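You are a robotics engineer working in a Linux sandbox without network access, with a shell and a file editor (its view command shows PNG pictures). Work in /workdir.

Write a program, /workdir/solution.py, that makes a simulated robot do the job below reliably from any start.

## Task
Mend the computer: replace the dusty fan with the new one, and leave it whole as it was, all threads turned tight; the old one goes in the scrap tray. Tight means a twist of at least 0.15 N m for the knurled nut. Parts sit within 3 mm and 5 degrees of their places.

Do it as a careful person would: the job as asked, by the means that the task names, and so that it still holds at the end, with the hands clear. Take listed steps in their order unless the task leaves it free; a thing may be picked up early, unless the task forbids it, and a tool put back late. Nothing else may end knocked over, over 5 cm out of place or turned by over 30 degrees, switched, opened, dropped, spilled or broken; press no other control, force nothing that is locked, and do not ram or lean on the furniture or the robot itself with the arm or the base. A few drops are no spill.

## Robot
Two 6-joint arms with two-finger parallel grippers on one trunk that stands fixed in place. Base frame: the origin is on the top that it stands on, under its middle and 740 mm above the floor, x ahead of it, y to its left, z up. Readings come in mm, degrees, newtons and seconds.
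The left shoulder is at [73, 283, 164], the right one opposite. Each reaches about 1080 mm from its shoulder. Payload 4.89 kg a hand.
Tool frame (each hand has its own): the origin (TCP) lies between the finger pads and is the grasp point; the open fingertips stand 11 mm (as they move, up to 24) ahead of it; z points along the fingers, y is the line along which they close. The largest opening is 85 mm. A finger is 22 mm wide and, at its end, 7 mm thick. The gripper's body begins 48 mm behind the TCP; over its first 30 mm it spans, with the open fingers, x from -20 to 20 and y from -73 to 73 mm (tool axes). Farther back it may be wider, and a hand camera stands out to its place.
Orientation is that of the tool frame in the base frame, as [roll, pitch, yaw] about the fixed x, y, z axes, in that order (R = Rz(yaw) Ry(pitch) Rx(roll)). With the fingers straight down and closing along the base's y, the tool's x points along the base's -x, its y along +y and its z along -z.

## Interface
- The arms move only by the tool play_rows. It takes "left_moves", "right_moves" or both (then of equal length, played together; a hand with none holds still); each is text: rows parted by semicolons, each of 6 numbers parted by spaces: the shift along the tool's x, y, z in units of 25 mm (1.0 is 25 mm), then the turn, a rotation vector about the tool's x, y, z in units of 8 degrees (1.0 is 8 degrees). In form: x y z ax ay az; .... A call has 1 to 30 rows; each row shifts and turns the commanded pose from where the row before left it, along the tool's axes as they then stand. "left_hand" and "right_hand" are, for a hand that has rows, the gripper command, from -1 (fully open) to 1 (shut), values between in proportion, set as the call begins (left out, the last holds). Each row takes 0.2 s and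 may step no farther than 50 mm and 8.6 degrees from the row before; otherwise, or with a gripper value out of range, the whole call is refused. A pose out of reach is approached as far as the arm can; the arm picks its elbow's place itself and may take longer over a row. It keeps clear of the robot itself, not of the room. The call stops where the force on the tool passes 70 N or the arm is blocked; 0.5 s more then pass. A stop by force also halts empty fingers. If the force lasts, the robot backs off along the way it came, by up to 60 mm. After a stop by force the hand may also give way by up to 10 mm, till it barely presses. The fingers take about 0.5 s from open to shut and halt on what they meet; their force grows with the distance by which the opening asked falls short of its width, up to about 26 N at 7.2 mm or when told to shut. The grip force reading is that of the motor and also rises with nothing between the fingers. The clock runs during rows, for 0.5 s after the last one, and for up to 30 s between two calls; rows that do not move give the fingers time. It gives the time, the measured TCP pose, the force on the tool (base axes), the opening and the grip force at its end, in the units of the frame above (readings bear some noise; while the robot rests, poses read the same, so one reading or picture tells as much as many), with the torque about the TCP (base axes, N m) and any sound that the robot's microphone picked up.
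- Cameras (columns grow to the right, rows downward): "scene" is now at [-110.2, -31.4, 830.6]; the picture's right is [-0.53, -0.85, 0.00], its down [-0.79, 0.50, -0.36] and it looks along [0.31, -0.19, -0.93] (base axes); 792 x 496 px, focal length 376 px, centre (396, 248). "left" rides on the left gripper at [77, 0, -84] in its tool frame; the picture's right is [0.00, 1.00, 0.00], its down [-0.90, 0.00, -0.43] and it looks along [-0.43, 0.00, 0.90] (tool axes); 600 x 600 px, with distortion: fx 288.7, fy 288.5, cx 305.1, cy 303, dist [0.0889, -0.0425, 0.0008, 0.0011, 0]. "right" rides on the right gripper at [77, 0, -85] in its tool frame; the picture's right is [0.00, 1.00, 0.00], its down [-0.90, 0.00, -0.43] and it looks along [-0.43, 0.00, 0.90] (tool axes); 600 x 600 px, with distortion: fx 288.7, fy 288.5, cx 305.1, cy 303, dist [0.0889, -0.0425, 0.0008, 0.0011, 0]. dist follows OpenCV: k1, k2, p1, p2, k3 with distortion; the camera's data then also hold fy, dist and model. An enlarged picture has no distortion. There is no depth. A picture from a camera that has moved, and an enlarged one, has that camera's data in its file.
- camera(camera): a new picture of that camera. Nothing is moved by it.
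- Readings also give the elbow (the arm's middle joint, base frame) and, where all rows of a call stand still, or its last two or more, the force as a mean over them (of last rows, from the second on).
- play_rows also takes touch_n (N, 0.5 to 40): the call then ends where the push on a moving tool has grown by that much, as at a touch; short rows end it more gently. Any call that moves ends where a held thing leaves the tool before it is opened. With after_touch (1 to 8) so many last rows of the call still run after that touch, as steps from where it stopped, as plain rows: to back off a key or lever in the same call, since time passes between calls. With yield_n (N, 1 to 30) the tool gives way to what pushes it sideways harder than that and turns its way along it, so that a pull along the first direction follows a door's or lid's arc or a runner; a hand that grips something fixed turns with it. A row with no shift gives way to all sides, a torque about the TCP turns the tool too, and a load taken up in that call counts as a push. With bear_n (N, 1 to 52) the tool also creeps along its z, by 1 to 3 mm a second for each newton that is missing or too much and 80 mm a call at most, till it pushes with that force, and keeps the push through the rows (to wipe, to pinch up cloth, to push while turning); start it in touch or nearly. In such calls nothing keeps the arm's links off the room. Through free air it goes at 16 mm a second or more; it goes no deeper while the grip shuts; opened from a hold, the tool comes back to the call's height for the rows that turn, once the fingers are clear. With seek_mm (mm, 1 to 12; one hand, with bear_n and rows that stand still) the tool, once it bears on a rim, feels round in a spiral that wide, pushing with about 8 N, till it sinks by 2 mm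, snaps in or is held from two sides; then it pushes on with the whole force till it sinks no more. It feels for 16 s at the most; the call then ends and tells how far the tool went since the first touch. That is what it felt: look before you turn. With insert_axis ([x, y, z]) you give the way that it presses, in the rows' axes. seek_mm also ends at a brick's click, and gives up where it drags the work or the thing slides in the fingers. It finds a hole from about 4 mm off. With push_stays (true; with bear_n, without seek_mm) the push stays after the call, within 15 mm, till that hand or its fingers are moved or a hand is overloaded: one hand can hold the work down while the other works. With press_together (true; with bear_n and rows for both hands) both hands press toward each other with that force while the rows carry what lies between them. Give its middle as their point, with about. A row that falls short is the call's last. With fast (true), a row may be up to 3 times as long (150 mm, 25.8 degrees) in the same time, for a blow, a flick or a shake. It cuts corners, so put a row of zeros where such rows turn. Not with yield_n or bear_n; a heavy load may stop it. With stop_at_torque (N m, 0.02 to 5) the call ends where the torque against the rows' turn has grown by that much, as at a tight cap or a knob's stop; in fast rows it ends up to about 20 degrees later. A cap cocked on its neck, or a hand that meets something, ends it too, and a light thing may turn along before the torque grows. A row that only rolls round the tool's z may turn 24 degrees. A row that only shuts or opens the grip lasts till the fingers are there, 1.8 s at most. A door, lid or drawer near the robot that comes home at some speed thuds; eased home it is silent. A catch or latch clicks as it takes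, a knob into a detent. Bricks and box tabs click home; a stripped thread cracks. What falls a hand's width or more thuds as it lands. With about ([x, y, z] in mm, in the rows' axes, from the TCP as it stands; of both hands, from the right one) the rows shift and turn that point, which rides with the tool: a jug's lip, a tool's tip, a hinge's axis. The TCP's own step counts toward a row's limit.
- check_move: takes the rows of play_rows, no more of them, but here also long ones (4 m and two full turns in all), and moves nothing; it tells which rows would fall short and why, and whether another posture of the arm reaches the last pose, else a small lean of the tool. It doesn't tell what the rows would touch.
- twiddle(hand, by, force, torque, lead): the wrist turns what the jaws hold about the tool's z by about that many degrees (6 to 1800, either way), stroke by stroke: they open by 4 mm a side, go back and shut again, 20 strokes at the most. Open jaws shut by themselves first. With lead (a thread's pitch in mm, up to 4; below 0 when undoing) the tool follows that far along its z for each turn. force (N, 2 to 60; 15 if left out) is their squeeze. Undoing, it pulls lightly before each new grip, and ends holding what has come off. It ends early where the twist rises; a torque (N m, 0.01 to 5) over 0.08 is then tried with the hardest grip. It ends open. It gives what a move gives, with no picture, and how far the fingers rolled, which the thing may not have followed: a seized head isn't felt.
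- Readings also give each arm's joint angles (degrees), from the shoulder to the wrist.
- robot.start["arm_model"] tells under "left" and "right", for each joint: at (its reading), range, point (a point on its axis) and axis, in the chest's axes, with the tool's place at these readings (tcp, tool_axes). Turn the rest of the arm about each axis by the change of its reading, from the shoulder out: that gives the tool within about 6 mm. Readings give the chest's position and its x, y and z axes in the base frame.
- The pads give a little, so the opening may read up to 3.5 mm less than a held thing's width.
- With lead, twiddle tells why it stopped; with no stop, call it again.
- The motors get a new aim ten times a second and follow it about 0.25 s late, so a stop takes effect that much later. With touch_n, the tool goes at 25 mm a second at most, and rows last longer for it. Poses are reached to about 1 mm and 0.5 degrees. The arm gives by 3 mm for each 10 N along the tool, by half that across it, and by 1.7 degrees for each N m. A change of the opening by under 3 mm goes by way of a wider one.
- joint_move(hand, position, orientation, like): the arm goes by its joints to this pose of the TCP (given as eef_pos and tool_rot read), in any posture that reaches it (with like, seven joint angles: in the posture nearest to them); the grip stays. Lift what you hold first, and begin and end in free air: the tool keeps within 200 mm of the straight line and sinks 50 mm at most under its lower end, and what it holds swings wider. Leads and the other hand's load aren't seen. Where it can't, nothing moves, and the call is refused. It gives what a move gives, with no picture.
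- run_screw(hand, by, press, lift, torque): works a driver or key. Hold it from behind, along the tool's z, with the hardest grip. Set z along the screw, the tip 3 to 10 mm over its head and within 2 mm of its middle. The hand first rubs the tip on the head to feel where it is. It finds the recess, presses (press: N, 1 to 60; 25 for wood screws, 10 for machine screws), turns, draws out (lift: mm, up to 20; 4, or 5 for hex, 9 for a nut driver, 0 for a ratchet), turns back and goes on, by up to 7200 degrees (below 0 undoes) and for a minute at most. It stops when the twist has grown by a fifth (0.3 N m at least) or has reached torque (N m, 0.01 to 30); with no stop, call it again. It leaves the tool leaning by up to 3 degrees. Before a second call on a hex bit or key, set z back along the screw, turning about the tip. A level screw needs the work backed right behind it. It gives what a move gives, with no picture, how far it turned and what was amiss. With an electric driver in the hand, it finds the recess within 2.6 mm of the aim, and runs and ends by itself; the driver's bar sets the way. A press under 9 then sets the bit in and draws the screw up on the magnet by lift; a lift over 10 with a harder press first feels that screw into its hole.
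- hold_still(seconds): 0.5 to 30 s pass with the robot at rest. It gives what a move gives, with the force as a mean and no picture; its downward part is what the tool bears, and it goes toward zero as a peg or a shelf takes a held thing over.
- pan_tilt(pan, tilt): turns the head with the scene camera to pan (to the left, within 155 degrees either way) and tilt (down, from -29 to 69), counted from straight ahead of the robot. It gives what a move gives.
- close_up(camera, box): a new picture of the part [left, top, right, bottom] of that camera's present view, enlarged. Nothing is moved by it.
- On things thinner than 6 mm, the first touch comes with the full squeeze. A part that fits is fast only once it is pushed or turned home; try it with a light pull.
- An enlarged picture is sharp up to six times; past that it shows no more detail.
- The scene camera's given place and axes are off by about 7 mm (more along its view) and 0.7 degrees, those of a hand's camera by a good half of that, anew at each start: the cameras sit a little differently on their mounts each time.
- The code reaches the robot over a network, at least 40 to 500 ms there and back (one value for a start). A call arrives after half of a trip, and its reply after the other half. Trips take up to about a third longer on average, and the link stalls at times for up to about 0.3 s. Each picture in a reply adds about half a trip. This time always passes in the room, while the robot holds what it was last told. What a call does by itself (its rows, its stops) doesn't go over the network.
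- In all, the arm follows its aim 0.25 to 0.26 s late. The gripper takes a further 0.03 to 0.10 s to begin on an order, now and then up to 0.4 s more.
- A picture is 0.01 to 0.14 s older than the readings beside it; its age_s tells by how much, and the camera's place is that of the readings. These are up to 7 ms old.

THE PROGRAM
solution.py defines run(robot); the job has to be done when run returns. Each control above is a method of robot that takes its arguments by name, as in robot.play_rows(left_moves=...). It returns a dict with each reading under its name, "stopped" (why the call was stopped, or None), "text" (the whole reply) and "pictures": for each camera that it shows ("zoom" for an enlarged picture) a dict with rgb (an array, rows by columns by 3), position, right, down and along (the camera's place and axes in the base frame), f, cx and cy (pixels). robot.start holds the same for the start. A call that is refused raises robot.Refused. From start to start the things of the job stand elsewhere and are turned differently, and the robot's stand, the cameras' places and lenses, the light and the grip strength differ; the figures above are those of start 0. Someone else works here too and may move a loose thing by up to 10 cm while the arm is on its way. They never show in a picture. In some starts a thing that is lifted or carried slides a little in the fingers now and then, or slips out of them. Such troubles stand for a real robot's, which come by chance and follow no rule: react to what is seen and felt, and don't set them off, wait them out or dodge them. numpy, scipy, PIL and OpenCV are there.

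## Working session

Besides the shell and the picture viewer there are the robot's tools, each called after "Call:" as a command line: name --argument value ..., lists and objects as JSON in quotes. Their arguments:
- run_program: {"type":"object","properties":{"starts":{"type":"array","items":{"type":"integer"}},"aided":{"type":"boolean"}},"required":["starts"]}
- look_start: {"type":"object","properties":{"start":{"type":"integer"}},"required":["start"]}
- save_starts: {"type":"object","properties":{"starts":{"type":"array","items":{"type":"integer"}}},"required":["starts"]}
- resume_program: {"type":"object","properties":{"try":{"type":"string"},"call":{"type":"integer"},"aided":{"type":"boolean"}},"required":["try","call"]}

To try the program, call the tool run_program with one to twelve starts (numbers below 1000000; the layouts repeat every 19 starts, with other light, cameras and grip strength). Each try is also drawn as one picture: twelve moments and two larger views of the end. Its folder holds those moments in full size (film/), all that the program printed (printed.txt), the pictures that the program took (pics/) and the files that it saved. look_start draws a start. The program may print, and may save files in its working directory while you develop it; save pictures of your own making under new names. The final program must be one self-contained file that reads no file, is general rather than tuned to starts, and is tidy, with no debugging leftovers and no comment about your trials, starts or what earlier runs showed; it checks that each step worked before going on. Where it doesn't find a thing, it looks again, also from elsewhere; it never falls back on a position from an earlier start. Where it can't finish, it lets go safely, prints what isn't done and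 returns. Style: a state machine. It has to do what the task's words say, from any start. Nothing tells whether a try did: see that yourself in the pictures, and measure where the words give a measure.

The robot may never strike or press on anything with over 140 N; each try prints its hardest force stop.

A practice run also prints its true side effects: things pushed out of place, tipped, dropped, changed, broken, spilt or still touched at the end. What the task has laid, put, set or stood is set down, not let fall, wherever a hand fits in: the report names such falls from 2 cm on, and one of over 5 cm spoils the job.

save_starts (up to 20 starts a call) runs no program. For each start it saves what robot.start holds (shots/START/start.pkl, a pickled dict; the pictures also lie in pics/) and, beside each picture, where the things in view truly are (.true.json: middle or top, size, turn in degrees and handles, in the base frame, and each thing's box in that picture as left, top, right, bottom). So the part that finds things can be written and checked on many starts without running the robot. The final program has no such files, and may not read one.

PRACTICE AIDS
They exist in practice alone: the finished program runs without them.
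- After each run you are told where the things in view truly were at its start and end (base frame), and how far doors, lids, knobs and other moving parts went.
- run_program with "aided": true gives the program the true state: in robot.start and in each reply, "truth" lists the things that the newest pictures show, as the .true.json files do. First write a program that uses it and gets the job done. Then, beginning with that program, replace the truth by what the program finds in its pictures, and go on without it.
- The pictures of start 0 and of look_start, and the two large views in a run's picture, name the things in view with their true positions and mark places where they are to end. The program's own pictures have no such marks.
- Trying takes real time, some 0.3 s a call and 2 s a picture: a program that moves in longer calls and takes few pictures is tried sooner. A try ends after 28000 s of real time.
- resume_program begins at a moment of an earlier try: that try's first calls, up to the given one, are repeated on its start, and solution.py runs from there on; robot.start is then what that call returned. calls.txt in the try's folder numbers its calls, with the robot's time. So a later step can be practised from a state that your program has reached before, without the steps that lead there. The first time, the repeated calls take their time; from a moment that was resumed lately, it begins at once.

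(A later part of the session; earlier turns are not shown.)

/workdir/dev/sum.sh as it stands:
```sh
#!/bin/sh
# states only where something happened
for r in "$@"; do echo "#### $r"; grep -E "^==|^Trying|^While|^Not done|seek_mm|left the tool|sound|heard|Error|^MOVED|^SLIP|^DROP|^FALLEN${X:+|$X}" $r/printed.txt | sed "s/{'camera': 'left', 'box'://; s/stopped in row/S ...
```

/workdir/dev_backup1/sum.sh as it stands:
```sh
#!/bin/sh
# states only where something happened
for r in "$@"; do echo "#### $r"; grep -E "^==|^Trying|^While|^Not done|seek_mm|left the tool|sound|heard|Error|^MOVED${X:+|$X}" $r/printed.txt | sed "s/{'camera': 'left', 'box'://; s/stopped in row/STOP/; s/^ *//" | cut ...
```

```bash
cd /workdir; sed -i 's/ | uniq; done/ | grep -v "slipped\\|SLIP" | uniq | head -${N:-40}; done/' dev/sum.sh; W=150 dev/sum.sh runs/025_start*
```

```text
#### runs/025_start100
STOW_NUT: DROP nut at [32.6  0.6 31.9]
STOW_NUT: FALLEN nut [194.4  94.9  35.9] yaw -1.8 tilt 2.1 | true ([194.0, 95.0, 28.0], 154.0, 0) [ 38.1  49.4 -25.6] 6s
STOW_NUT: DROP nut at [37.7 48.   1.8]
STOW_NUT: FALLEN nut [194.3  95.4  35.4] yaw -6.9 tilt 1.8 | true ([194.0, 95.0, 28.0], 158.0, 0) [ 38.1  49.4 -25.6] 6s
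STOW_NUT: Trying to put the nut aside: the nut has moved.
STOW_NUT: FALLEN nut [194.1  95.2  35.9] yaw -7.5 tilt 3.1 | true ([194.0, 95.0, 28.0], 158.0, 0) [ 38.1  49.4 -25.6] 6s
STOW_DUCT: DROP duct at [12.8 24.9 33.3]
STOW_DUCT: FALLEN duct [185.  119.7  51.8] yaw -100.8 tilt 29.0 | true ([182.0, 120.0, 45.0], -101.0, 28) [13.4 37.2 -8.5] 20s
STOW_DUCT: DROP duct at [14.  39.5 19.1]
STOW_DUCT: FALLEN duct [187.3 119.2  51.9] yaw -101.4 tilt 28.2 | true ([184.0, 120.0, 45.0], -101.0, 27) [13.4 39.2 -8.5] 20s
STOW_DUCT: Trying to put the duct aside: the fingers have missed the duct.
STOW_DUCT: FALLEN duct [189.9 118.2  51.4] yaw -101.3 tilt 27.0 | true ([187.0, 119.0, 45.0], -101.0, 26) [14.3 42.2 -8.5] 19s
SCRAP_FAN: DROP dusty fan at [31.9  1.9 33.3]
SCRAP_FAN: FALLEN dusty fan [149.1  63.   56.1] yaw -6.5 tilt 36.8 | true ([149.0, 67.0, 50.0], -99.0, 36) [67.1  5.1 -3.5] 51s
FIT_FAN: #308 t=614 rows14  -> [198.0, -20.6, 57.9] [-179.8, 0.0, 82.1] F[1.1, -0.4, -0.3] Tz-0.02 gap 0.0 j6 -42 ['STOP 14 (left hand): the held thing left th
FIT_FAN: FALLEN new fan [200.6 -32.4  24.8] yaw -21.7 tilt 0.4 | true ([201.0, -32.0, 18.0], 69.0, 0) [164.9  59.5 -35.5] 18s
FIT_FAN: DROP new fan at [165.2  58.7  -3.8]
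FIT_FAN: FALLEN new fan [199.1 -31.5  25.1] yaw -21.1 tilt 0.2 | true ([199.0, -32.0, 18.0], 69.0, 0) [164.9  57.2 -35.4] 14s
FIT_DUCT: Trying to fit the duct: the duct sits askew in the fingers.
FIT_NUT: Trying to set the nut on its stud: the nut sits askew in the fingers.
#### runs/025_start101
STOW_NUT: DROP nut at [32.5 -0.1 33.8]
STOW_NUT: FALLEN nut [194.7  50.1  72.7] yaw 1.7 tilt 0.7 | true ([195.0, 50.0, 65.0], 85.0, 0) [32.6  0.6 10.9] 5s
STOW_NUT: Trying to put the nut aside: the nut sticks.
STOW_NUT: FALLEN nut [194.7  50.2  72.8] yaw 12.7 tilt 1.2 | true ([195.0, 50.0, 65.0], 85.0, 0) [32.6  0.6 10.9] 6s
STOW_NUT: Trying to put the nut aside: the nut has moved.
STOW_NUT: FALLEN nut [194.8  50.1  72.6] yaw 10.5 tilt 0.5 | true ([195.0, 50.0, 65.0], 85.0, 0) [32.6  0.6 10.9] 7s
STOW_NUT: Trying to put the nut aside: the nut sticks.
STOW_NUT: FALLEN nut [194.5  50.3  72.8] yaw 0.0 tilt 0.2 | true ([194.0, 50.0, 65.0], 85.0, 0) [32.6 -0.4 10.9] 7s
STOW_NUT: Trying to put the nut aside: the nut sticks.
STOW_NUT: FALLEN nut [194.4  50.3  72.8] yaw 0.4 tilt 0.7 | true ([194.0, 50.0, 65.0], 85.0, 0) [32.6 -0.4 10.9] 6s
STOW_NUT: Trying to put the nut aside: the nut sticks.
STOW_NUT: FALLEN nut [194.1  50.5  72.3] yaw -1.5 tilt 1.0 | true ([194.0, 51.0, 65.0], 84.0, 0) [31.6 -0.4 10.9] 7s
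STOW_NUT: Trying to put the nut aside: the nut sticks.
STOW_NUT: FALLEN nut [193.7  51.   72.7] yaw 10.4 tilt 0.9 | true ([194.0, 51.0, 65.0], 84.0, 0) [31.6 -0.4 10.9] 7s
STOW_NUT: DROP nut at [  0.4 221.7 -28.2]
STOW_NUT: Not done: put the nut aside; put the duct aside; put the dusty fan in the scrap tray; fit the new fan; fit the duct; set the nut on its stud; run the 
#### runs/025_start102
STOW_NUT: DROP nut at [32.5 -0.  31.8]
STOW_NUT: FALLEN nut [245.5  92.3  35.7] yaw -1.5 tilt 0.7 | true ([246.0, 92.0, 28.0], 159.0, 0) [ 40.3  52.  -25.4] 6s
STOW_NUT: DROP nut at [39.3 51.9  2. ]
STOW_NUT: FALLEN nut [245.7  93.3  35.5] yaw -2.9 tilt 1.7 | true ([246.0, 93.0, 28.0], 167.0, 0) [ 39.3  52.  -25.4] 7s
STOW_NUT: Trying to put the nut aside: the nut has moved.
STOW_NUT: FALLEN nut [245.7  93.3  35.5] yaw -4.7 tilt 1.1 | true ([246.0, 93.0, 28.0], 167.0, 0) [ 39.3  52.  -25.4] 6s
STOW_DUCT: DROP duct at [12.9 24.6 32.6]
STOW_DUCT: FALLEN duct [233.1 119.7  51.9] yaw -100.7 tilt 29.8 | true ([230.0, 121.0, 45.0], -101.0, 29) [11.7 35.4 -8. ] 19s
STOW_DUCT: DROP duct at [ 95.7 184.8  -2.7]
STOW_DUCT: FALLEN duct [382.6  33.4  20.7] yaw -94.6 tilt 10.5 | true ([381.0, 34.0, 13.0], -95.0, 11) [ 96.3 187.7 -39.9] 19s
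SCRAP_FAN: DROP dusty fan at [91.8  1.2 19.3]
SCRAP_FAN: FALLEN dusty fan None | true ([206.0, 33.0, 35.0], -91.0, 60) [ 99.8  13.2 -17.9] 51s
SCRAP_FAN: Trying to put the dusty fan in the scrap tray: the dusty fan is nowhere to be seen.
SCRAP_FAN: FALLEN dusty fan None | true ([206.0, 33.0, 35.0], -91.0, 60) [ 99.8  13.2 -17.9] 47s
SCRAP_FAN: Trying to put the dusty fan in the scrap tray: something is in the way over the dusty fan.
SCRAP_FAN: FALLEN dusty fan None | true ([206.0, 34.0, 35.0], -91.0, 56) [ 98.8  13.2 -17.9] 45s
SCRAP_FAN: Trying to put the dusty fan in the scrap tray: something is in the way over the dusty fan.
SCRAP_FAN: FALLEN dusty fan None | true ([206.0, 34.0, 35.0], -91.0, 55) [ 98.8  13.2 -17.9] 43s
SCRAP_FAN: Trying to put the dusty fan in the scrap tray: something is in the way over the dusty fan.
SCRAP_FAN: FALLEN dusty fan None | true ([206.0, 32.0, 35.0], -91.0, 58) [100.8  13.2 -17.9] 43s
SCRAP_FAN: Trying to put the dusty fan in the scrap tray: the dusty fan is nowhere to be seen.
SCRAP_FAN: FALLEN dusty fan None | true ([206.0, 32.0, 35.0], -91.0, 58) [100.8  13.2 -17.9] 40s
SCRAP_FAN: Trying to put the dusty fan in the scrap tray: the dusty fan is nowhere to be seen.
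SCRAP_FAN: FALLEN dusty fan None | true ([206.0, 32.0, 35.0], -91.0, 58) [100.8  13.2 -17.9] 46s
SCRAP_FAN: Trying to put the dusty fan in the scrap tray: the dusty fan is nowhere to be seen.
SCRAP_FAN: Not done: put the dusty fan in the scrap tray; fit the new fan; fit the duct; set the nut on its stud; run the nut down; tighten the nut; look the wor
#### runs/025_start103
STOW_DUCT: DROP duct at [22.4 53.3 27.8]
STOW_DUCT: FALLEN duct [248.9 106.7  41.7] yaw -88.9 tilt 13.2 | true ([251.0, 107.0, 34.0], -89.0, 13) [ 25.1  56.4 -19.4] 17s
STOW_DUCT: Trying to put the duct aside: something is in the way over the duct.
STOW_DUCT: FALLEN duct [245.  104.6  41.9] yaw -90.5 tilt 13.3 | true ([247.0, 104.0, 34.0], -91.0, 13) [ 28.1  52.4 -19.4] 16s
STOW_DUCT: Trying to put the duct aside: something is in the way over the duct.
STOW_DUCT: FALLEN duct [240.9 102.4  42. ] yaw -92.2 tilt 13.4 | true ([242.0, 102.0, 34.0], -92.0, 13) [ 30.2  47.5 -19.4] 19s
STOW_DUCT: Trying to put the duct aside: something is in the way over the duct.
STOW_DUCT: FALLEN duct [236.4 100.4  41.7] yaw -94.2 tilt 13.5 | true ([238.0, 100.0, 34.0], -94.0, 13) [ 32.2  43.5 -19.4] 19s
STOW_DUCT: Trying to put the duct aside: something is in the way over the duct.
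STOW_DUCT: FALLEN duct [235.9 100.1  41.7] yaw -94.4 tilt 13.4 | true ([237.0, 100.0, 34.0], -94.0, 13) [ 32.2  42.5 -19.4] 19s
STOW_DUCT: Trying to put the duct aside: something is in the way over the duct.
STOW_DUCT: FALLEN duct [232.1  98.5  41.7] yaw -95.9 tilt 13.5 | true ([234.0, 98.0, 34.0], -96.0, 13) [ 34.3  39.5 -19.4] 19s
STOW_DUCT: Trying to put the duct aside: something is in the way over the duct.
STOW_DUCT: FALLEN duct [228.1  97.2  41.6] yaw -97.6 tilt 13.1 | true ([230.0, 97.0, 34.0], -98.0, 13) [ 35.3  35.5 -19.4] 18s
STOW_DUCT: Trying to put the duct aside: something is in the way over the duct.
STOW_DUCT: Not done: put the duct aside; put the dusty fan in the scrap tray; fit the new fan; fit the duct; set the nut on its stud; run the nut down; tighten t
#### runs/025_start112
SCRAP_FAN: DROP dusty fan at [-28.4  -0.7  18.4]
SCRAP_FAN: FALLEN dusty fan [195.1  60.9  50.3] yaw -0.9 tilt 0.5 | true ([195.0, 61.0, 43.0], -91.0, 0) [-28.   -0.2 -10.8] 17s
FIT_FAN: DROP new fan at [ 13.4 -24.5  33.8]
FIT_FAN: FALLEN new fan [159.4  44.5  56.6] yaw -38.8 tilt 22.0 | true ([161.0, 42.0, 49.0], -39.0, 22) [ -8.5 -33.8  -4.7] 18s
FIT_DUCT: DROP duct at [43.8 94.2  4.5]
FIT_DUCT: FALLEN duct [301.7  -7.5  36.1] yaw -102.5 tilt 29.0 | true ([299.0, -7.0, 30.0], -103.0, 28) [ 38.5 104.7 -23.8] 20s
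FIT_DUCT: DROP duct at [34.6 95.2 13.6]
FIT_DUCT: FALLEN duct [302.7  -3.3  36.3] yaw -102.7 tilt 28.2 | true ([300.0, -2.0, 29.0], -103.0, 28) [ 33.8 105.6 -24.6] 20s
FIT_NUT: DROP nut at [ -2.  217.5 -33. ]
FIT_NUT: FALLEN nut [412.5  31.5  14.3] yaw -5.7 tilt 0.8 | true ([412.0, 32.0, 7.0], 141.0, 0) [ -1.6 217.2 -46.9] 5s
FIT_NUT: Trying to set the nut on its stud: the nut sits askew in the fingers.
FIT_NUT: DROP nut at [26.4 28.9 31.1]
FIT_NUT: FALLEN nut [251.    6.2  35.5] yaw -2.0 tilt 8.0 | true ([251.0, 6.0, 28.0], 41.0, 180) [ 26.2  56.4 -25.5] 18s
FIT_NUT: MOVED computer leaflet [556.0, 415.0, 133.0] [562.0, 415.0, 133.0]
FIT_NUT: Trying to set the nut on its stud: the nut has moved.
FIT_NUT: FALLEN nut [250.9   6.3  35.4] yaw 5.3 tilt 10.8 | true ([251.0, 6.0, 28.0], 41.0, 180) [ 25.9  56.5 -25.6] 12s
FIT_NUT: Trying to set the nut on its stud: something is in the way over the nut.
FIT_NUT: FALLEN nut None | true ([251.0, 6.0, 28.0], 41.0, 180) [ 26.2  56.4 -25.8] 21s
FIT_NUT: MOVED computer leaflet [562.0, 415.0, 133.0] [569.0, 413.0, 133.0]
FIT_NUT: Trying to set the nut on its stud: STOP 15 (left hand): the force on the tool passed its limit at 77 N (the readings are from after the stop); the com
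FIT_NUT: MOVED computer leaflet [569.0, 413.0, 133.0] [571.0, 419.0, 133.0]
FIT_NUT: FALLEN nut None | true ([251.0, 6.0, 28.0], 41.0, 180) [ 26.2  56.5 -25.7] 21s
FIT_NUT: #489 t=879 rows9  -> [507.7, 297.5, 115.8] [180.0, 0.3, -179.8] F[0.4, 0.1, -0.2] Tz-0.03 gap 85.2 j6 -1 ['stops so far: 1, the hardest at 77 N', 'STO
FIT_NUT: Trying to set the nut on its stud: STOP 3 (left hand): the held thing left the tool; the commanded pose is now the measured one.
FIT_NUT: MOVED computer leaflet [571.0, 419.0, 133.0] [571.0, 421.0, 133.0]
FIT_NUT: FALLEN nut None | true ([251.0, 6.0, 28.0], 41.0, 180) [ 26.4  56.4 -25.8] 17s
FIT_NUT: #510 t=932 rows9  -> [508.3, 302.6, 116.5] [179.7, 0.2, -179.8] F[0.0, 0.7, -0.2] Tz0.02 gap 84.9 j6 -2 ['stops so far: 1, the hardest at 77 N', 'STOP
FIT_NUT: Trying to set the nut on its stud: STOP 3 (left hand): the held thing left the tool; the commanded pose is now the measured one.
FIT_NUT: FALLEN nut None | true ([251.0, 6.0, 28.0], 41.0, 180) [ 26.2  56.2 -25.8] 19s
FIT_NUT: Trying to set the nut on its stud: STOP 15 (left hand): the force on the tool passed its limit at 70 N (the readings are from after the stop); the com
FIT_NUT: Not done: set the nut on its stud; run the nut down; tighten the nut; look the work over.
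#### runs/025_start117
STOW_DUCT: DROP duct at [0.3 0.  2.4]
STOW_DUCT: DROP duct at [ 0.1  0.5 22.7]
STOW_DUCT: FALLEN duct [195.3  33.1  53.5] yaw -91.0 tilt 0.1 | true ([195.0, 33.0, 46.0], -91.0, 0) [-0.3 -0.1 -7. ] 14s
SCRAP_FAN: DROP dusty fan at [ 1.8  0.3 32.8]
SCRAP_FAN: FALLEN dusty fan [196.9  48.5  57.4] yaw -0.6 tilt 18.8 | true ([197.0, 46.0, 50.0], -91.0, 19) [-13.3   2.   -3. ] 18s
SCRAP_FAN: #180 t=323 rows28  -> [190.5, -133.6, 62.5] [180.0, -9.9, -144.4] F[0.5, 0.5, -0.2] Tz0.00 gap 0.1 j6 94 ['STOP 15 (left hand): the held thing left th
SCRAP_FAN: FALLEN dusty fan [ 187.7 -122.7   21.6] yaw 38.7 tilt 7.6 | true ([187.0, -123.0, 18.0], -141.0, 0) [155.8  -6.2 -35.1] 17s
SCRAP_FAN: Trying to put the dusty fan in the scrap tray: the dusty fan sticks.
SCRAP_FAN: FALLEN dusty fan [ 190.5 -124.    22.3] yaw 34.8 tilt 5.6 | true ([190.0, -124.0, 18.0], -145.0, 0) [156.7  -3.2 -35.1] 17s
SCRAP_FAN: Trying to put the dusty fan in the scrap tray: the dusty fan has moved.
SCRAP_FAN: FALLEN dusty fan [ 233.1 -172.7   24.6] yaw 34.3 tilt 0.3 | true ([233.0, -173.0, 18.0], -146.0, 0) [205.3  40.3 -35.1] 17s
FIT_FAN: DROP new fan at [126.2 -26.2   1.9]
FIT_FAN: FALLEN new fan [167.8 -88.5  25.3] yaw 0.3 tilt 0.5 | true ([168.0, -88.0, 18.0], 0.0, 0) [120.9 -25.6 -35.2] 16s
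FIT_NUT: DROP nut at [17.6 98.8  2.1]
FIT_NUT: FALLEN nut None | true ([308.0, 11.0, 23.0], 66.0, 90) [ 20.5 113.3 -30.2] 20s
FIT_NUT: Trying to set the nut on its stud: the nut is nowhere to be seen.
FIT_NUT: FALLEN nut None | true ([308.0, 11.0, 23.0], 66.0, 90) [ 20.8 113.2 -29.8] 18s
FIT_NUT: Trying to set the nut on its stud: the nut is nowhere to be seen.
FIT_NUT: FALLEN nut None | true ([308.0, 11.0, 23.0], 66.0, 90) [ 20.6 112.9 -29.9] 21s
FIT_NUT: MOVED computer leaflet [549.0, 408.0, 133.0] [566.0, 409.0, 133.0]
FIT_NUT: Trying to set the nut on its stud: STOP 15 (left hand): the force on the tool passed its limit at 77 N (the readings are from after the stop); the com
FIT_NUT: MOVED computer leaflet [566.0, 409.0, 133.0] [582.0, 413.0, 143.0]
FIT_NUT: MOVED computer leaflet [582.0, 413.0, 143.0] [578.0, 415.0, 140.0]
FIT_NUT: #489 t=897 rows17  -> [552.6, 303.5, 165.2] [-177.0, -0.4, -174.4] F[-8.9, -1.7, 7.1] Tz-0.34 gap 85.6 j6 2 ['stops so far: 1, the hardest at 77 N', '
FIT_NUT: Trying to set the nut on its stud: STOP 4 (left hand): the held thing left the tool; the commanded pose is now the measured one.
FIT_NUT: MOVED computer leaflet [578.0, 415.0, 140.0] [587.0, 423.0, 145.0]
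FIT_NUT: MOVED computer leaflet [587.0, 423.0, 146.0] [580.0, 476.0, 140.0]
FIT_NUT: MOVED computer leaflet [580.0, 476.0, 140.0] [571.0, 459.0, 138.0]
FIT_NUT: Trying to set the nut on its stud: STOP 7 (left hand): the force on the tool passed its limit at 70 N (the readings are from after the stop); the comm
FIT_NUT: MOVED computer leaflet [570.0, 459.0, 137.0] [586.0, 473.0, 147.0]
FIT_NUT: MOVED computer leaflet [586.0, 473.0, 147.0] [576.0, 463.0, 143.0]
FIT_NUT: Trying to set the nut on its stud: STOP 6 (left hand): the force on the tool passed its limit at 70 N (the readings are from after the stop); the comm
FIT_NUT: MOVED computer leaflet [576.0, 463.0, 143.0] [574.0, 463.0, 140.0]
FIT_NUT: While letting go: STOP 2 (left hand): the force on the tool passed its limit at 70 N (the readings are from after the stop); the commanded pose is now
FIT_NUT: MOVED computer leaflet [574.0, 462.0, 140.0] [591.0, 481.0, 150.0]
FIT_NUT: MOVED computer leaflet [591.0, 481.0, 150.0] [568.0, 470.0, 141.0]
FIT_NUT: Trying to set the nut on its stud: STOP 6 (left hand): the force on the tool passed its limit at 70 N (the readings are from after the stop); the comm
FIT_NUT: MOVED computer leaflet [568.0, 470.0, 141.0] [564.0, 468.0, 138.0]
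FIT_NUT: Not done: set the nut on its stud; run the nut down; tighten the nut; look the work over.
FIT_NUT: MOVED computer leaflet [564.0, 469.0, 138.0] [558.0, 468.0, 133.0]
```

```bash
cd /workdir; for r in 100 112; do grep -B4 "askew" runs/025_start$r/printed.txt | grep "see\|Trying" | cut -c1-220; done; echo; grep -B7 "nut has moved" runs/025_start100/printed.txt | grep "see\|Trying" | cut -c1-200; echo; grep -B9 "have missed" runs/025_start100/printed.txt | cut -c1-170; echo; grep -B7 "dusty fan sticks" runs/025_start117/printed.txt | cut -c1-190; ls runs/025_start100/view* runs/025_start112/view* | xargs
```

```text
    see duct NO: [146.3 132.2  80.6] yaw -89.5 tilt 5.5 share 0.46 n 117 held [  0.7  -1.  -12.2  -0.1   6.    1.2] | true [148.0, 132.0, 69.0] -91.0 tilt 0
Trying to fit the duct: the duct sits askew in the fingers.
    see nut NO: [117.6 100.3  86.4] yaw -7.7 tilt 0.3 share 1.00 n 60 held [  0.4   0.2 -14.4   0.2  -0.3  90. ] | true [118.0, 100.0, 79.0] 158.0 tilt 0
Trying to set the nut on its stud: the nut sits askew in the fingers.
    see nut NO: [193.3   0.9  86.3] yaw -5.6 tilt 0.3 share 1.00 n 60 held [  -0.3   -0.1  -14.    -1.2   -0.1 -150. ] | true [194.0, 1.0, 78.0] 141.0 tilt 0
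Trying to set the nut on its stud: the nut sits askew in the fingers.

    see nut NO: [194.3  95.5  35.4] yaw -6.9 tilt 1.8 share 0.97 n 77 | true [194.0, 95.0, 28.0] 158.0 tilt 0
    see nut NO: [194.3  95.5  35.4] yaw -6.9 tilt 1.8 share 0.97 n 77 | true [194.0, 95.0, 28.0] 158.0 tilt 0
    see nut NO: [189.9 104.   33.6] yaw -6.9 tilt 1.8 share 0.48 n 77 | true [194.0, 95.0, 28.0] 158.0 tilt 0
    see nut NO: [182.5  90.4  38. ] yaw -7.0 tilt 1.8 share 0.52 n 77 | true [194.0, 95.0, 28.0] 158.0 tilt 0
    see nut NO: [212.7 111.4  35.9] yaw -7.0 tilt 1.8 share 0.63 n 73 | true [194.0, 95.0, 28.0] 158.0 tilt 0
Trying to put the nut aside: the nut has moved.

      #208 t=408 rows2  -> [194.5, 118.3, 80.3] [-165.9, 0.0, 78.8] F[-0.6, 0.0, -0.8] Tz0.00 gap 72.3 j6 -65 
      #209 t=409 rows2  -> [193.6, 118.5, 81.0] [-165.9, 0.0, 78.8] F[-0.1, 0.3, -0.8] Tz-0.01 gap 72.3 j6 -65 
      #210 t=410 rows2  -> [194.3, 117.3, 79.9] [-165.9, 0.0, 78.8] F[0.7, -0.3, -0.2] Tz0.01 gap 72.3 j6 -65 
      #211 t=411 rows2  -> [193.9, 117.7, 79.9] [-165.9, 0.0, 78.8] F[-0.2, -0.3, 0.3] Tz-0.01 gap 72.3 j6 -65 
      #212 t=414 rows9 {'touch_n': 6} -> [189.3, 118.6, 64.7] [-166.0, 0.1, 78.8] F[-0.4, -0.3, 0.4] Tz-0.02 gap 72.3 j6 -64 
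      #213 close_up {'camera': 'left', 'box': [99, 135, 482, 518]}
    see duct ok: [187.2 119.   51.9] yaw -101.5 tilt 28.2 share 0.95 n 190 | true [184.0, 120.0, 45.0] -101.0 tilt 27
      #214 t=415 rows2  -> [190.3, 118.8, 63.7] [-165.9, 0.0, 78.8] F[1.1, 0.3, -0.4] Tz0.00 gap 72.3 j6 -64 
      #215 t=417 rows3 {'left_hand': 1.0} -> [188.6, 118.3, 69.2] [-166.1, -0.3, 78.7] F[-11.0, 0.7, 20.0] Tz-0.01 gap 44.4 j6 -64 
Trying to put the duct aside: the fingers have missed the duct.

      #200 t=365 rows2  -> [187.7, -121.6, 31.7] [-173.1, 0.3, -145.1] F[-2.8, -0.1, 2.2] Tz0.13 gap 66.7 j6 98 
      #201 t=366 rows2  -> [187.2, -121.1, 31.9] [-172.5, 0.3, -145.4] F[-1.7, -0.6, 5.3] Tz0.10 gap 66.7 j6 98 
      #202 t=367 rows2  -> [187.4, -121.4, 31.8] [-172.5, 0.3, -145.3] F[-2.8, -1.1, 5.9] Tz0.09 gap 66.7 j6 98 
      #203 t=368 rows2  -> [188.0, -121.5, 31.7] [-172.6, 0.1, -145.2] F[-5.6, -2.8, 8.0] Tz0.17 gap 67.2 j6 98 
      #204 t=369 rows3 {'left_hand': 1.0} -> [188.1, -120.3, 33.9] [-173.0, 0.1, -145.3] F[-3.0, 6.3, 13.8] Tz-0.07 gap 51.9 j6 98 
      #205 t=371 rows5 {'touch_n': 12} -> [189.0, -120.8, 41.9] [-172.2, 0.2, -145.2] F[0.3, -0.6, -0.3] Tz0.02 gap 51.9 j6 98 
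      #206 t=372 rows3 {'left_hand': -0.5529411764705883} -> [189.0, -120.8, 41.9] [-172.2, 0.2, -145.2] F[-0.3, 0.4, 0.2] Tz0.00 gap 66.3 j6 98 
Trying to put the dusty fan in the scrap tray: the dusty fan sticks.
runs/025_start100/view_119_nut.pkl runs/025_start100/view_443_nut.pkl runs/025_start112/view_375_nut.pkl runs/025_start112/view_390_nut.pkl runs/025_start112/view_392_nut.pkl runs/025_start112/view_396_nut.pkl runs/025_start112/view_402_nut.pkl runs/025_start112/view_406_nut.pkl runs/025_start112/view_408_nut.pkl runs/025_start112/view_410_nut.pkl runs/025_start112/view_417_nut.pkl runs/025_start112/view_429_nut.pkl runs/025_start112/view_431_nut.pkl runs/025_start112/view_449_nut.pkl runs/025_start112/view_451_nut.pkl runs/025_start112/view_457_nut.pkl runs/025_start112/view_461_nut.pkl runs/025_start112/view_463_nut.pkl runs/025_start112/view_467_nut.pkl runs/025_start112/view_482_nut.pkl runs/025_start112/view_488_nut.pkl runs/025_start112/view_509_nut.pkl runs/025_start112/view_522_nut.pkl runs/025_start112/view_524_nut.pkl
```

```bash
cd /workdir/dev; wc -l p*.py hook.py; cat build.sh; cat hook.py; cat p1_geom.py p2_parts.py
```

```text
  112 p1_geom.py
  130 p2_parts.py
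  133 p3_view.py
  128 p4_search.py
  142 p5_arm.py
  689 p6_job.py
   29 park.py
  101 hook.py
 1464 total
#!/bin/sh
cd /workdir/dev
cat p1_geom.py p2_parts.py p3_view.py p4_search.py p5_arm.py p6_job.py > ../solution.py
[ "$1" = final ] || cat ${1:-hook}.py >> ../solution.py
python3 -c "import sys; sys.path.insert(0,'/workdir'); import solution" && wc -l ../solution.py
rm -rf /workdir/__pycache__


# ================= development hook =================
import pickle, time, traceback
np.set_printoptions(suppress=True, precision=1, linewidth=200)
def _desc(T): return 'None' if T is None else '%s yaw %.1f tilt %.1f' % (T[:3, 3].round(1), yaw_of(T), tilt_of(T))
class _Spy:
    def __init__(s, robot):
        s._r = robot; s.start = robot.start; s.Refused = robot.Refused; s.n = 0; s.truth = {}; s.clock = 0
    def __getattr__(s, name):
        f = getattr(s._r, name)
        def call(**kw):
            rep = f(**kw)
            if name != 'check_move': s.n += 1
            s.clock = rep.get('clock', s.clock)
            for t in rep.get('truth') or []:
                if 'centre' in t:
                    o = s.truth.get(t['name'])
                    if o and t['name'] not in _NAMES.values() and np.abs(np.subtract(o['centre'], t['centre'])).max() > 1.5 and 'plug' not in t['name']: print('MOVED', t['name'], o['centre'], t['centre'])
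                    s.truth[t['name']] = t
            if name == 'play_rows' and 'left_moves' in kw:
                o = {k: v for k, v in kw.items() if k not in ('left_moves', 'insert_axis')}
                extra = [l[:110] for l in rep['text'].split('\n') if not l.startswith(('clock', 'left_', 'right_', 'chest', 'head', 'left joints', 'right joints'))]
                print('      #%d t=%.0f rows%d %s -> %s %s F%s Tz%.2f gap %.1f j6 %.0f %s' % (s.n, s.clock, kw['left_moves'].count(';') + 1, o or '', rep['left_eef_pos'], rep['left_tool_rot'], rep['left_ft_force'], rep['left_ft_torque'][2], rep['left_finger_gap'], rep['left_joint angles'][6], extra or ''))
            elif name == 'check_move':
                if 'fall short' in rep['text']: print('      check:', rep['text'][:110])
            else: print('      #%d %s %s' % (s.n, name, kw if name != 'play_rows' else ''))
            return rep
        return call
_NAMES = {'nut': 'knurled nut', 'duct': 'air duct', 'dusty fan': 'dusty fan', 'new fan': 'fan', 'scrap tray': 'scrap tray', 'computer': 'class computer'}
def run(robot):
    global track, fit, tint, detect_fallen
    tint0 = tint
    def tint(*a):
        last['t'] = tint0(*a); return last['t']
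    spy = _Spy(robot)
    fit0, track0, last = fit, track, {}
    def fit(*a, **k):
        last['r'] = fit0(*a, **k); return last['r']
    def track(views, thing, guess, spread, *a, **k):
        last['t'] = None; view = views[0]
        w = track0(views, thing, guess, spread, *a, **k); r = last['r']; t = spy.truth.get(_NAMES.get(thing.name))
        if (w is None and r[1] > 0.5) or SAVE_ALL:
            pickle.dump(dict(picture=view.picture, tool=view.tool, camera=view.camera, clear=view.clear, where=r[0], truth=spy.truth, guess=guess), open('view_%03d_%s.pkl' % (spy.n, thing.name.replace(' ', '_')), 'wb'))
        if last['t'] is not None and TINT: print('     tint', thing.name, '%.3f %.3f %.3f' % tuple(last['t']), 'share %.2f' % r[1])
        print('    see %s %s: %s share %.2f n %d%s%s' % (thing.name, 'ok' if w is not None else 'NO', _desc(r[0]), r[1], r[2],
              ' held %s' % difference(DOWNWARD, np.linalg.inv(view.tool) @ r[0]) if spread is HELD else '', ' | true %s %s tilt %s' % (t['centre'], t['yaw'], t['tilt']) if t else ''))
        return w
    if RESUME:
        job = pickle.loads(open(RESUME, 'rb').read()) if False else None
    job = Job(spy)
    for st in State:
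        if st is State.DONE: continue
        def wrap_state(f, st=st):
            def g():
                print('== %s after call %d t=%.0f' % (st.name, spy.n, spy.clock)); return f()
            return g
        setattr(job, st.name.lower(), wrap_state(getattr(job, st.name.lower())))
    follow1, since = job.arm.follow, [0]
    def follow_logged(poses, gap=None, **o):
        part = job.arm.load
        if not part: since[0] = spy.clock
        try:
            return follow1(poses, gap, **o)
        except Setback as e:
            if 'slipped' in e.args[0]:
                print('SLIP', part.name, 'top at', place(np.linalg.inv(job.computer.where), part.where[:3, 3]), 'held %.1f s' % (spy.clock - since[0]), o)
            raise
    job.arm.follow = follow_logged
    if DROPS:
        rng = np.random.default_rng(int(abs(robot.start['pictures']['scene']['position'][0]) * 1000) + SEED)
        arm, follow0, left = job.arm, job.arm.follow, dict(DROPS)
        def follow(poses, gap=None, **o):
            if arm.load and left.get(arm.load.name) and gap is None and 'bear_n' not in o:
                for k, p in enumerate(poses):
                    near = job.computer.distance(p[:3, 3]) < 15
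                    moving = np.linalg.norm(p[:3, 3] - ([arm.aim] + poses)[k][:3, 3]) > 4.5
                    if rng.random() < (HAZ[0] if near and moving else HAZ[1]):
                        if k and not follow0(poses[:k], gap, **o): return False
                        left[arm.load.name] -= 1
                        print('DROP', arm.load.name, 'at', place(np.linalg.inv(job.computer.where), (arm.pose @ arm.held)[:3, 3]))
                        follow0((poses[k:k + 2] if not o else [arm.aim] * 2), arm.gap + 10)
                        follow0([arm.aim] * 3, 0)
                        return follow0(poses[k + 2:] or [arm.aim], gap, **o)
            return follow0(poses, gap, **o)
        arm.follow = follow
    df0 = detect_fallen
    def detect_fallen(views, thing, around, half, heights):
        t0 = time.process_time()
        for k, view in enumerate(views): pickle.dump(dict(picture=view.picture, tool=view.tool, camera=view.camera, clear=view.clear, where=around, truth=spy.truth, heights=heights), open('fallen_%03d%d_%s.pkl' % (spy.n, k, thing.name.replace(' ', '_')), 'wb'))
        w = df0(views, thing, around, half, heights); t = spy.truth.get(_NAMES.get(thing.name))
        print('FALLEN', thing.name, _desc(w), '| true', t and (t['centre'], t['yaw'], t['tilt']), t and place(np.linalg.inv(job.computer.where), t['centre']), '%.0fs' % (time.process_time() - t0))
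        return w
    try:
        job.work()
    except Exception:
        raise
    print('mount', difference(job.nominal_mount, job.mount), 'calls', spy.n, 't', spy.clock); print(' ' * 3200, end='')
RESUME = None
DROPS = {'nut': 2, 'duct': 2, 'dusty fan': 1, 'new fan': 1}; HAZ = (0.12, 0.015); SEED = 0
SAVE_ALL = TINT = False
"""Replaces the computer's dusty fan with the new one.

The right arm is swung out of the way and the left one does the job: nut off, duct off, old fan
into the tray, new fan on its pins, duct on, nut on and tight. Things are found by fitting their
outlines to pictures, and every step is checked by sight or touch before the next begins.
"""
from dataclasses import dataclass
from enum import Enum
from typing import Callable

import cv2
import numpy as np
from scipy.optimize import least_squares
from scipy.spatial.transform import Rotation


# ---------------------------------------------------------------- poses (4 x 4, mm and degrees)

def pose(position=(0, 0, 0), rotation=np.eye(3)):
    t = np.eye(4)
    t[:3, :3], t[:3, 3] = rotation, position
    return t


def level(x, y, z, yaw=0.0):
    return pose((x, y, z), Rotation.from_euler('z', yaw, degrees=True).as_matrix())


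def nudge(step):
    """The pose for a shift and a rotation vector, six numbers."""
    return pose(step[:3], Rotation.from_rotvec(step[3:6], degrees=True).as_matrix())


def difference(a, b):
    """The six numbers that nudge pose a to pose b."""
    t = np.linalg.inv(a) @ b
    return np.r_[t[:3, 3], Rotation.from_matrix(t[:3, :3]).as_rotvec(degrees=True)]


def raised(t, by):
    return pose((0, 0, by)) @ t


def place(t, points):
    return np.asarray(points, float) @ t[:3, :3].T + t[:3, 3]


def yaw_of(t):
    return float(np.degrees(np.arctan2(t[1, 0], t[0, 0])))


def tilt_of(t):
    return float(np.degrees(np.arccos(np.clip(t[2, 2], -1, 1))))


def levelled(t):
    return level(*t[:3, 3], yaw_of(t))


def apart(a, b):
    """The level distance between two poses."""
    return float(np.hypot(*(a[:2, 3] - b[:2, 3])))


def wrap(angle, period=360.0):
    return (angle + period / 2) % period - period / 2


def corners(x, y, z):
    return np.array([(a, b, c) for a in x for b in y for c in z], float)


def outside(points, x, y, length, width):
    """The level distance of points from a rectangle; below 0 inside."""
    beyond = np.abs(points[..., :2] - (x, y)) - (length / 2, width / 2)
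    return np.linalg.norm(np.maximum(beyond, 0), axis=-1) + np.minimum(beyond.max(-1), 0)


# ---------------------------------------------------------------- outlines of things

def rectangle(x, y, length, width, pitch=3.0, margin=1.0):
    """Points along a rectangle, each with its outward normal."""
    rows = []
    for side in (-1, 1):
        for s in np.linspace(-1, 1, max(2, round(length / pitch))) * (length / 2 - margin):
            rows.append((x + s, y + side * width / 2, 0, side))
        for s in np.linspace(-1, 1, max(2, round(width / pitch))) * (width / 2 - margin):
            rows.append((x + side * length / 2, y + s, side, 0))
    return np.array(rows)


def circle(x, y, radius, count, hole=False):
    turn = (np.arange(count) + 0.5) * 2 * np.pi / count
    normal = np.c_[np.cos(turn), np.sin(turn)]
    return np.c_[(x, y) + radius * normal, -normal if hole else normal]


def edge(line, z, shade, slopes=(-99, 99)):
    """An edge at height z. Shade: +1 or -1 as the thing is lighter or darker than what lies
    beyond the edge, 0 for either. Slopes: how far out along the normal the camera may stand,
    for each mm of its height, for the edge to show."""
    one = np.ones((len(line), 1))
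    return np.c_[line[:, :2], z * one, line[:, 2:], 0 * one, shade * one, one * slopes]


def silhouette(line, top, bottom, shade):
    """A wall shows its upper edge where it faces away, its lower one where it faces the camera."""
    return np.vstack([edge(line, top, shade, (-99, 0)), edge(line, bottom, shade, (0, 99))])


def shifted(outline, by):
    return outline + np.r_[by, np.zeros(6)]


# ---------------------------------------------------------------- the things of the job
# Each thing's frame has its origin in the middle of its top face. The computer's frame is that
# of the seated duct, with x pointing from the fan to the stud.

FAN_X, STUD_X = -27.55, 32.4


def computer_outline():
    rim_inside = rectangle(2.4, 17.9, 174.5, 144.5, 6, 2) * (1, 1, -1, -1)
    return np.vstack(
        [edge(rectangle(2.4, 17.9, 179.6, 149.6, 6, 2), -19.6, 0, (-99, 0)), edge(rim_inside, -19.6, 1),
         edge(rectangle(-32.5, 61, 67.6, 27.7, 5, 1.5), -27.15, 0, (-99, 0)),
         edge(circle(-67.2, -36.8, 9.55, 14), -28.9, 1)]
        + [edge(rectangle(44.4 + 22 * k, 78.9, 15.55, 19.8, 4, 1.5), -20.3, 1) for k in (-1, 0, 1)]
        + [edge(circle(77.2, -26.05 + 11 * k, 3.8, 8), -23.6, 1) for k in (-1, 0, 1)]
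        + [edge(rectangle(-56.5 + 16 * k, 61, 11.1, 14.1, 4, 1.5), -26.2, -1, (-99, 0.1)) for k in range(4)])


def duct_outline():
    rim = rectangle(0, 0, 112.6, 56.6, 3, 1.5)
    return np.vstack([edge(rim, 0, 1, (-99, 0)), edge(rim, 0, 0, (0.15, 99)),
                      edge(rim[rim[:, 2] < 0.5], -13.6, 1, (0.1, 99)),
                      silhouette(circle(FAN_X, 0, 21.9, 48, hole=True), 0, -2.3, 1),
                      silhouette(circle(STUD_X, 0, 3.2, 12, hole=True), 0, -2.3, 0)])


def nut_outline():
    return np.vstack([silhouette(circle(0, 0, 12.25, 48), -1, -7.9, 0), edge(circle(0, 0, 11.4, 24), 0, 0, (0.15, 99)),
                      edge(circle(0, 0, 2.9, 20, hole=True), 0, 1)])


def fan_outline(shade):
    rim = rectangle(0, 0, 50, 50, 2.5)
    return np.vstack([silhouette(rim, 0, -15, shade), edge(rim, 0, 0, (0.12, 99)),
                      edge(circle(0, 0, 8.9, 32), 0, 1), edge(circle(0, 0, 22.9, 24, hole=True), 0, 1)]
                     + [edge(circle(x, y, 2.2, 6, hole=True), 0, 1) for x in (-20, 20) for y in (-20, 20)])


def tray_outline():
    return np.vstack([edge(rectangle(0, 0, 119.3, 98.3, 4, 12), -0.6, -1, (-99, 0)),
                      edge(rectangle(0, 0, 114, 96.2, 6, 12) * (1, 1, -1, -1), -0.5, 1, (-99, 0)),
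                      edge(rectangle(0, 0, 118, 96, 12, 12), -25, -1, (0.1, 99))])


def walls(x, y, length, width, top):
    return (*((x + side * (length - 3) / 2, y, 3, width, top) for side in (-1, 1)),
            *((x, y + side * (width - 3) / 2, length, 3, top) for side in (-1, 1)))


COMPUTER_BLOCKS = (*walls(2.4, 17.9, 180, 150, -19.6), (2.4, 17.9, 180, 150, -32), (-32.5, 61, 68, 28, -26),
                   (44.4, 78.9, 60, 20, -20.3), (77.2, -26, 8, 30, -23.6), (FAN_X, 0, 54, 54, -18),
                   (FAN_X, 0, 44, 44, -8), (STUD_X, 0, 46, 52, -5), (STUD_X, 0, 6, 6, 11))


def ring(radius, z=0.0):
    return edge(circle(0, 0, radius, 24), z, 0)[:, :3]


def tint(view, where, points):
    """The colour at points of a thing, as parts of red, green and blue that add up to 1."""
    colour = view.colour(place(where, points)) + 10
    return colour / colour.sum()


def looks_like_duct(view, where):
    return np.ptp(tint(view, where, corners((2, 10, 50), (-22, -12, 12, 22), (0,)))) < 0.12


def looks_like_nut(view, where):
    rgb, clear = view.sample(place(where, np.r_[ring(5.5), ring(9)])[None])
    if not clear.any():
        return False
    dark, light = np.percentile(rgb[clear].mean(1), (15, 85))
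    return light < 1.35 * dark + 12 and np.ptp(tint(view, where, ring(8))) < 0.14


def has_blue_label(view, where):
    red, _, blue = tint(view, where, ring(6))
    return blue > red + 0.08


def has_dusty_label(view, where):
    red, _, blue = tint(view, where, ring(6))
    return blue < red + 0.08


def looks_like_tray(view, where):
    red, green, blue = tint(view, where, edge(rectangle(0, 0, 112, 92, 6, 12), -2, 0)[:, :3])
    return red > max(green, blue) + 0.05


def looks_like_computer(view, where):
    red, green, _ = tint(view, where, corners(range(-60, 70, 8), (-44, -38, 36, 42), (-32,)))
    return green > red - 0.04


@dataclass(eq=False)
class Thing:
    name: str
    outline: np.ndarray
    looks_right: Callable
    size: tuple                 # length, width and height
    period: float               # the turn after which its outline repeats; 0 for a round thing
    middle: tuple = (0, 0, 0)   # of the top of its box, in its frame
    stands: float = 0           # the height of its frame over the table, if it is never lifted
    grip_height: float = 0      # of the TCP over its top
    open_gap: float = 0         # of the fingers as they come down round it
    seat: np.ndarray = None     # its pose in the computer's frame
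    entry: float = 0            # how far over its seat it can first touch
    blocks: tuple = ()          # its solid parts: x, y, length, width and top; its box if none are given
    seated: bool = False
    fallen: bool = False        # whether it may lean or lie on something
    where: np.ndarray = None    # its pose when last seen

    def box(self, where, margin=0.0):
        length, width, height = self.size
        return place(where, self.middle + corners(np.array((-1, 1)) * (length / 2 + margin),
                                                  np.array((-1, 1)) * (width / 2 + margin), (-height, 0)))

    def distance(self, points):
        """The level distance of points from its box; below 0 inside."""
        return outside(place(np.linalg.inv(self.where), points), *self.middle[:2], *self.size[:2])

    def clearance(self, where, points, margin, slope):
        """How far points stay over slopes that fall away from a margin round its solid parts."""
        local = place(np.linalg.inv(where), points)
        return min((local[:, 2] - top + slope * np.maximum(outside(local, *block) - margin, 0)).min()
                   for *block, top in self.blocks or [(0, 0, *self.size[:2], 0)])
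```

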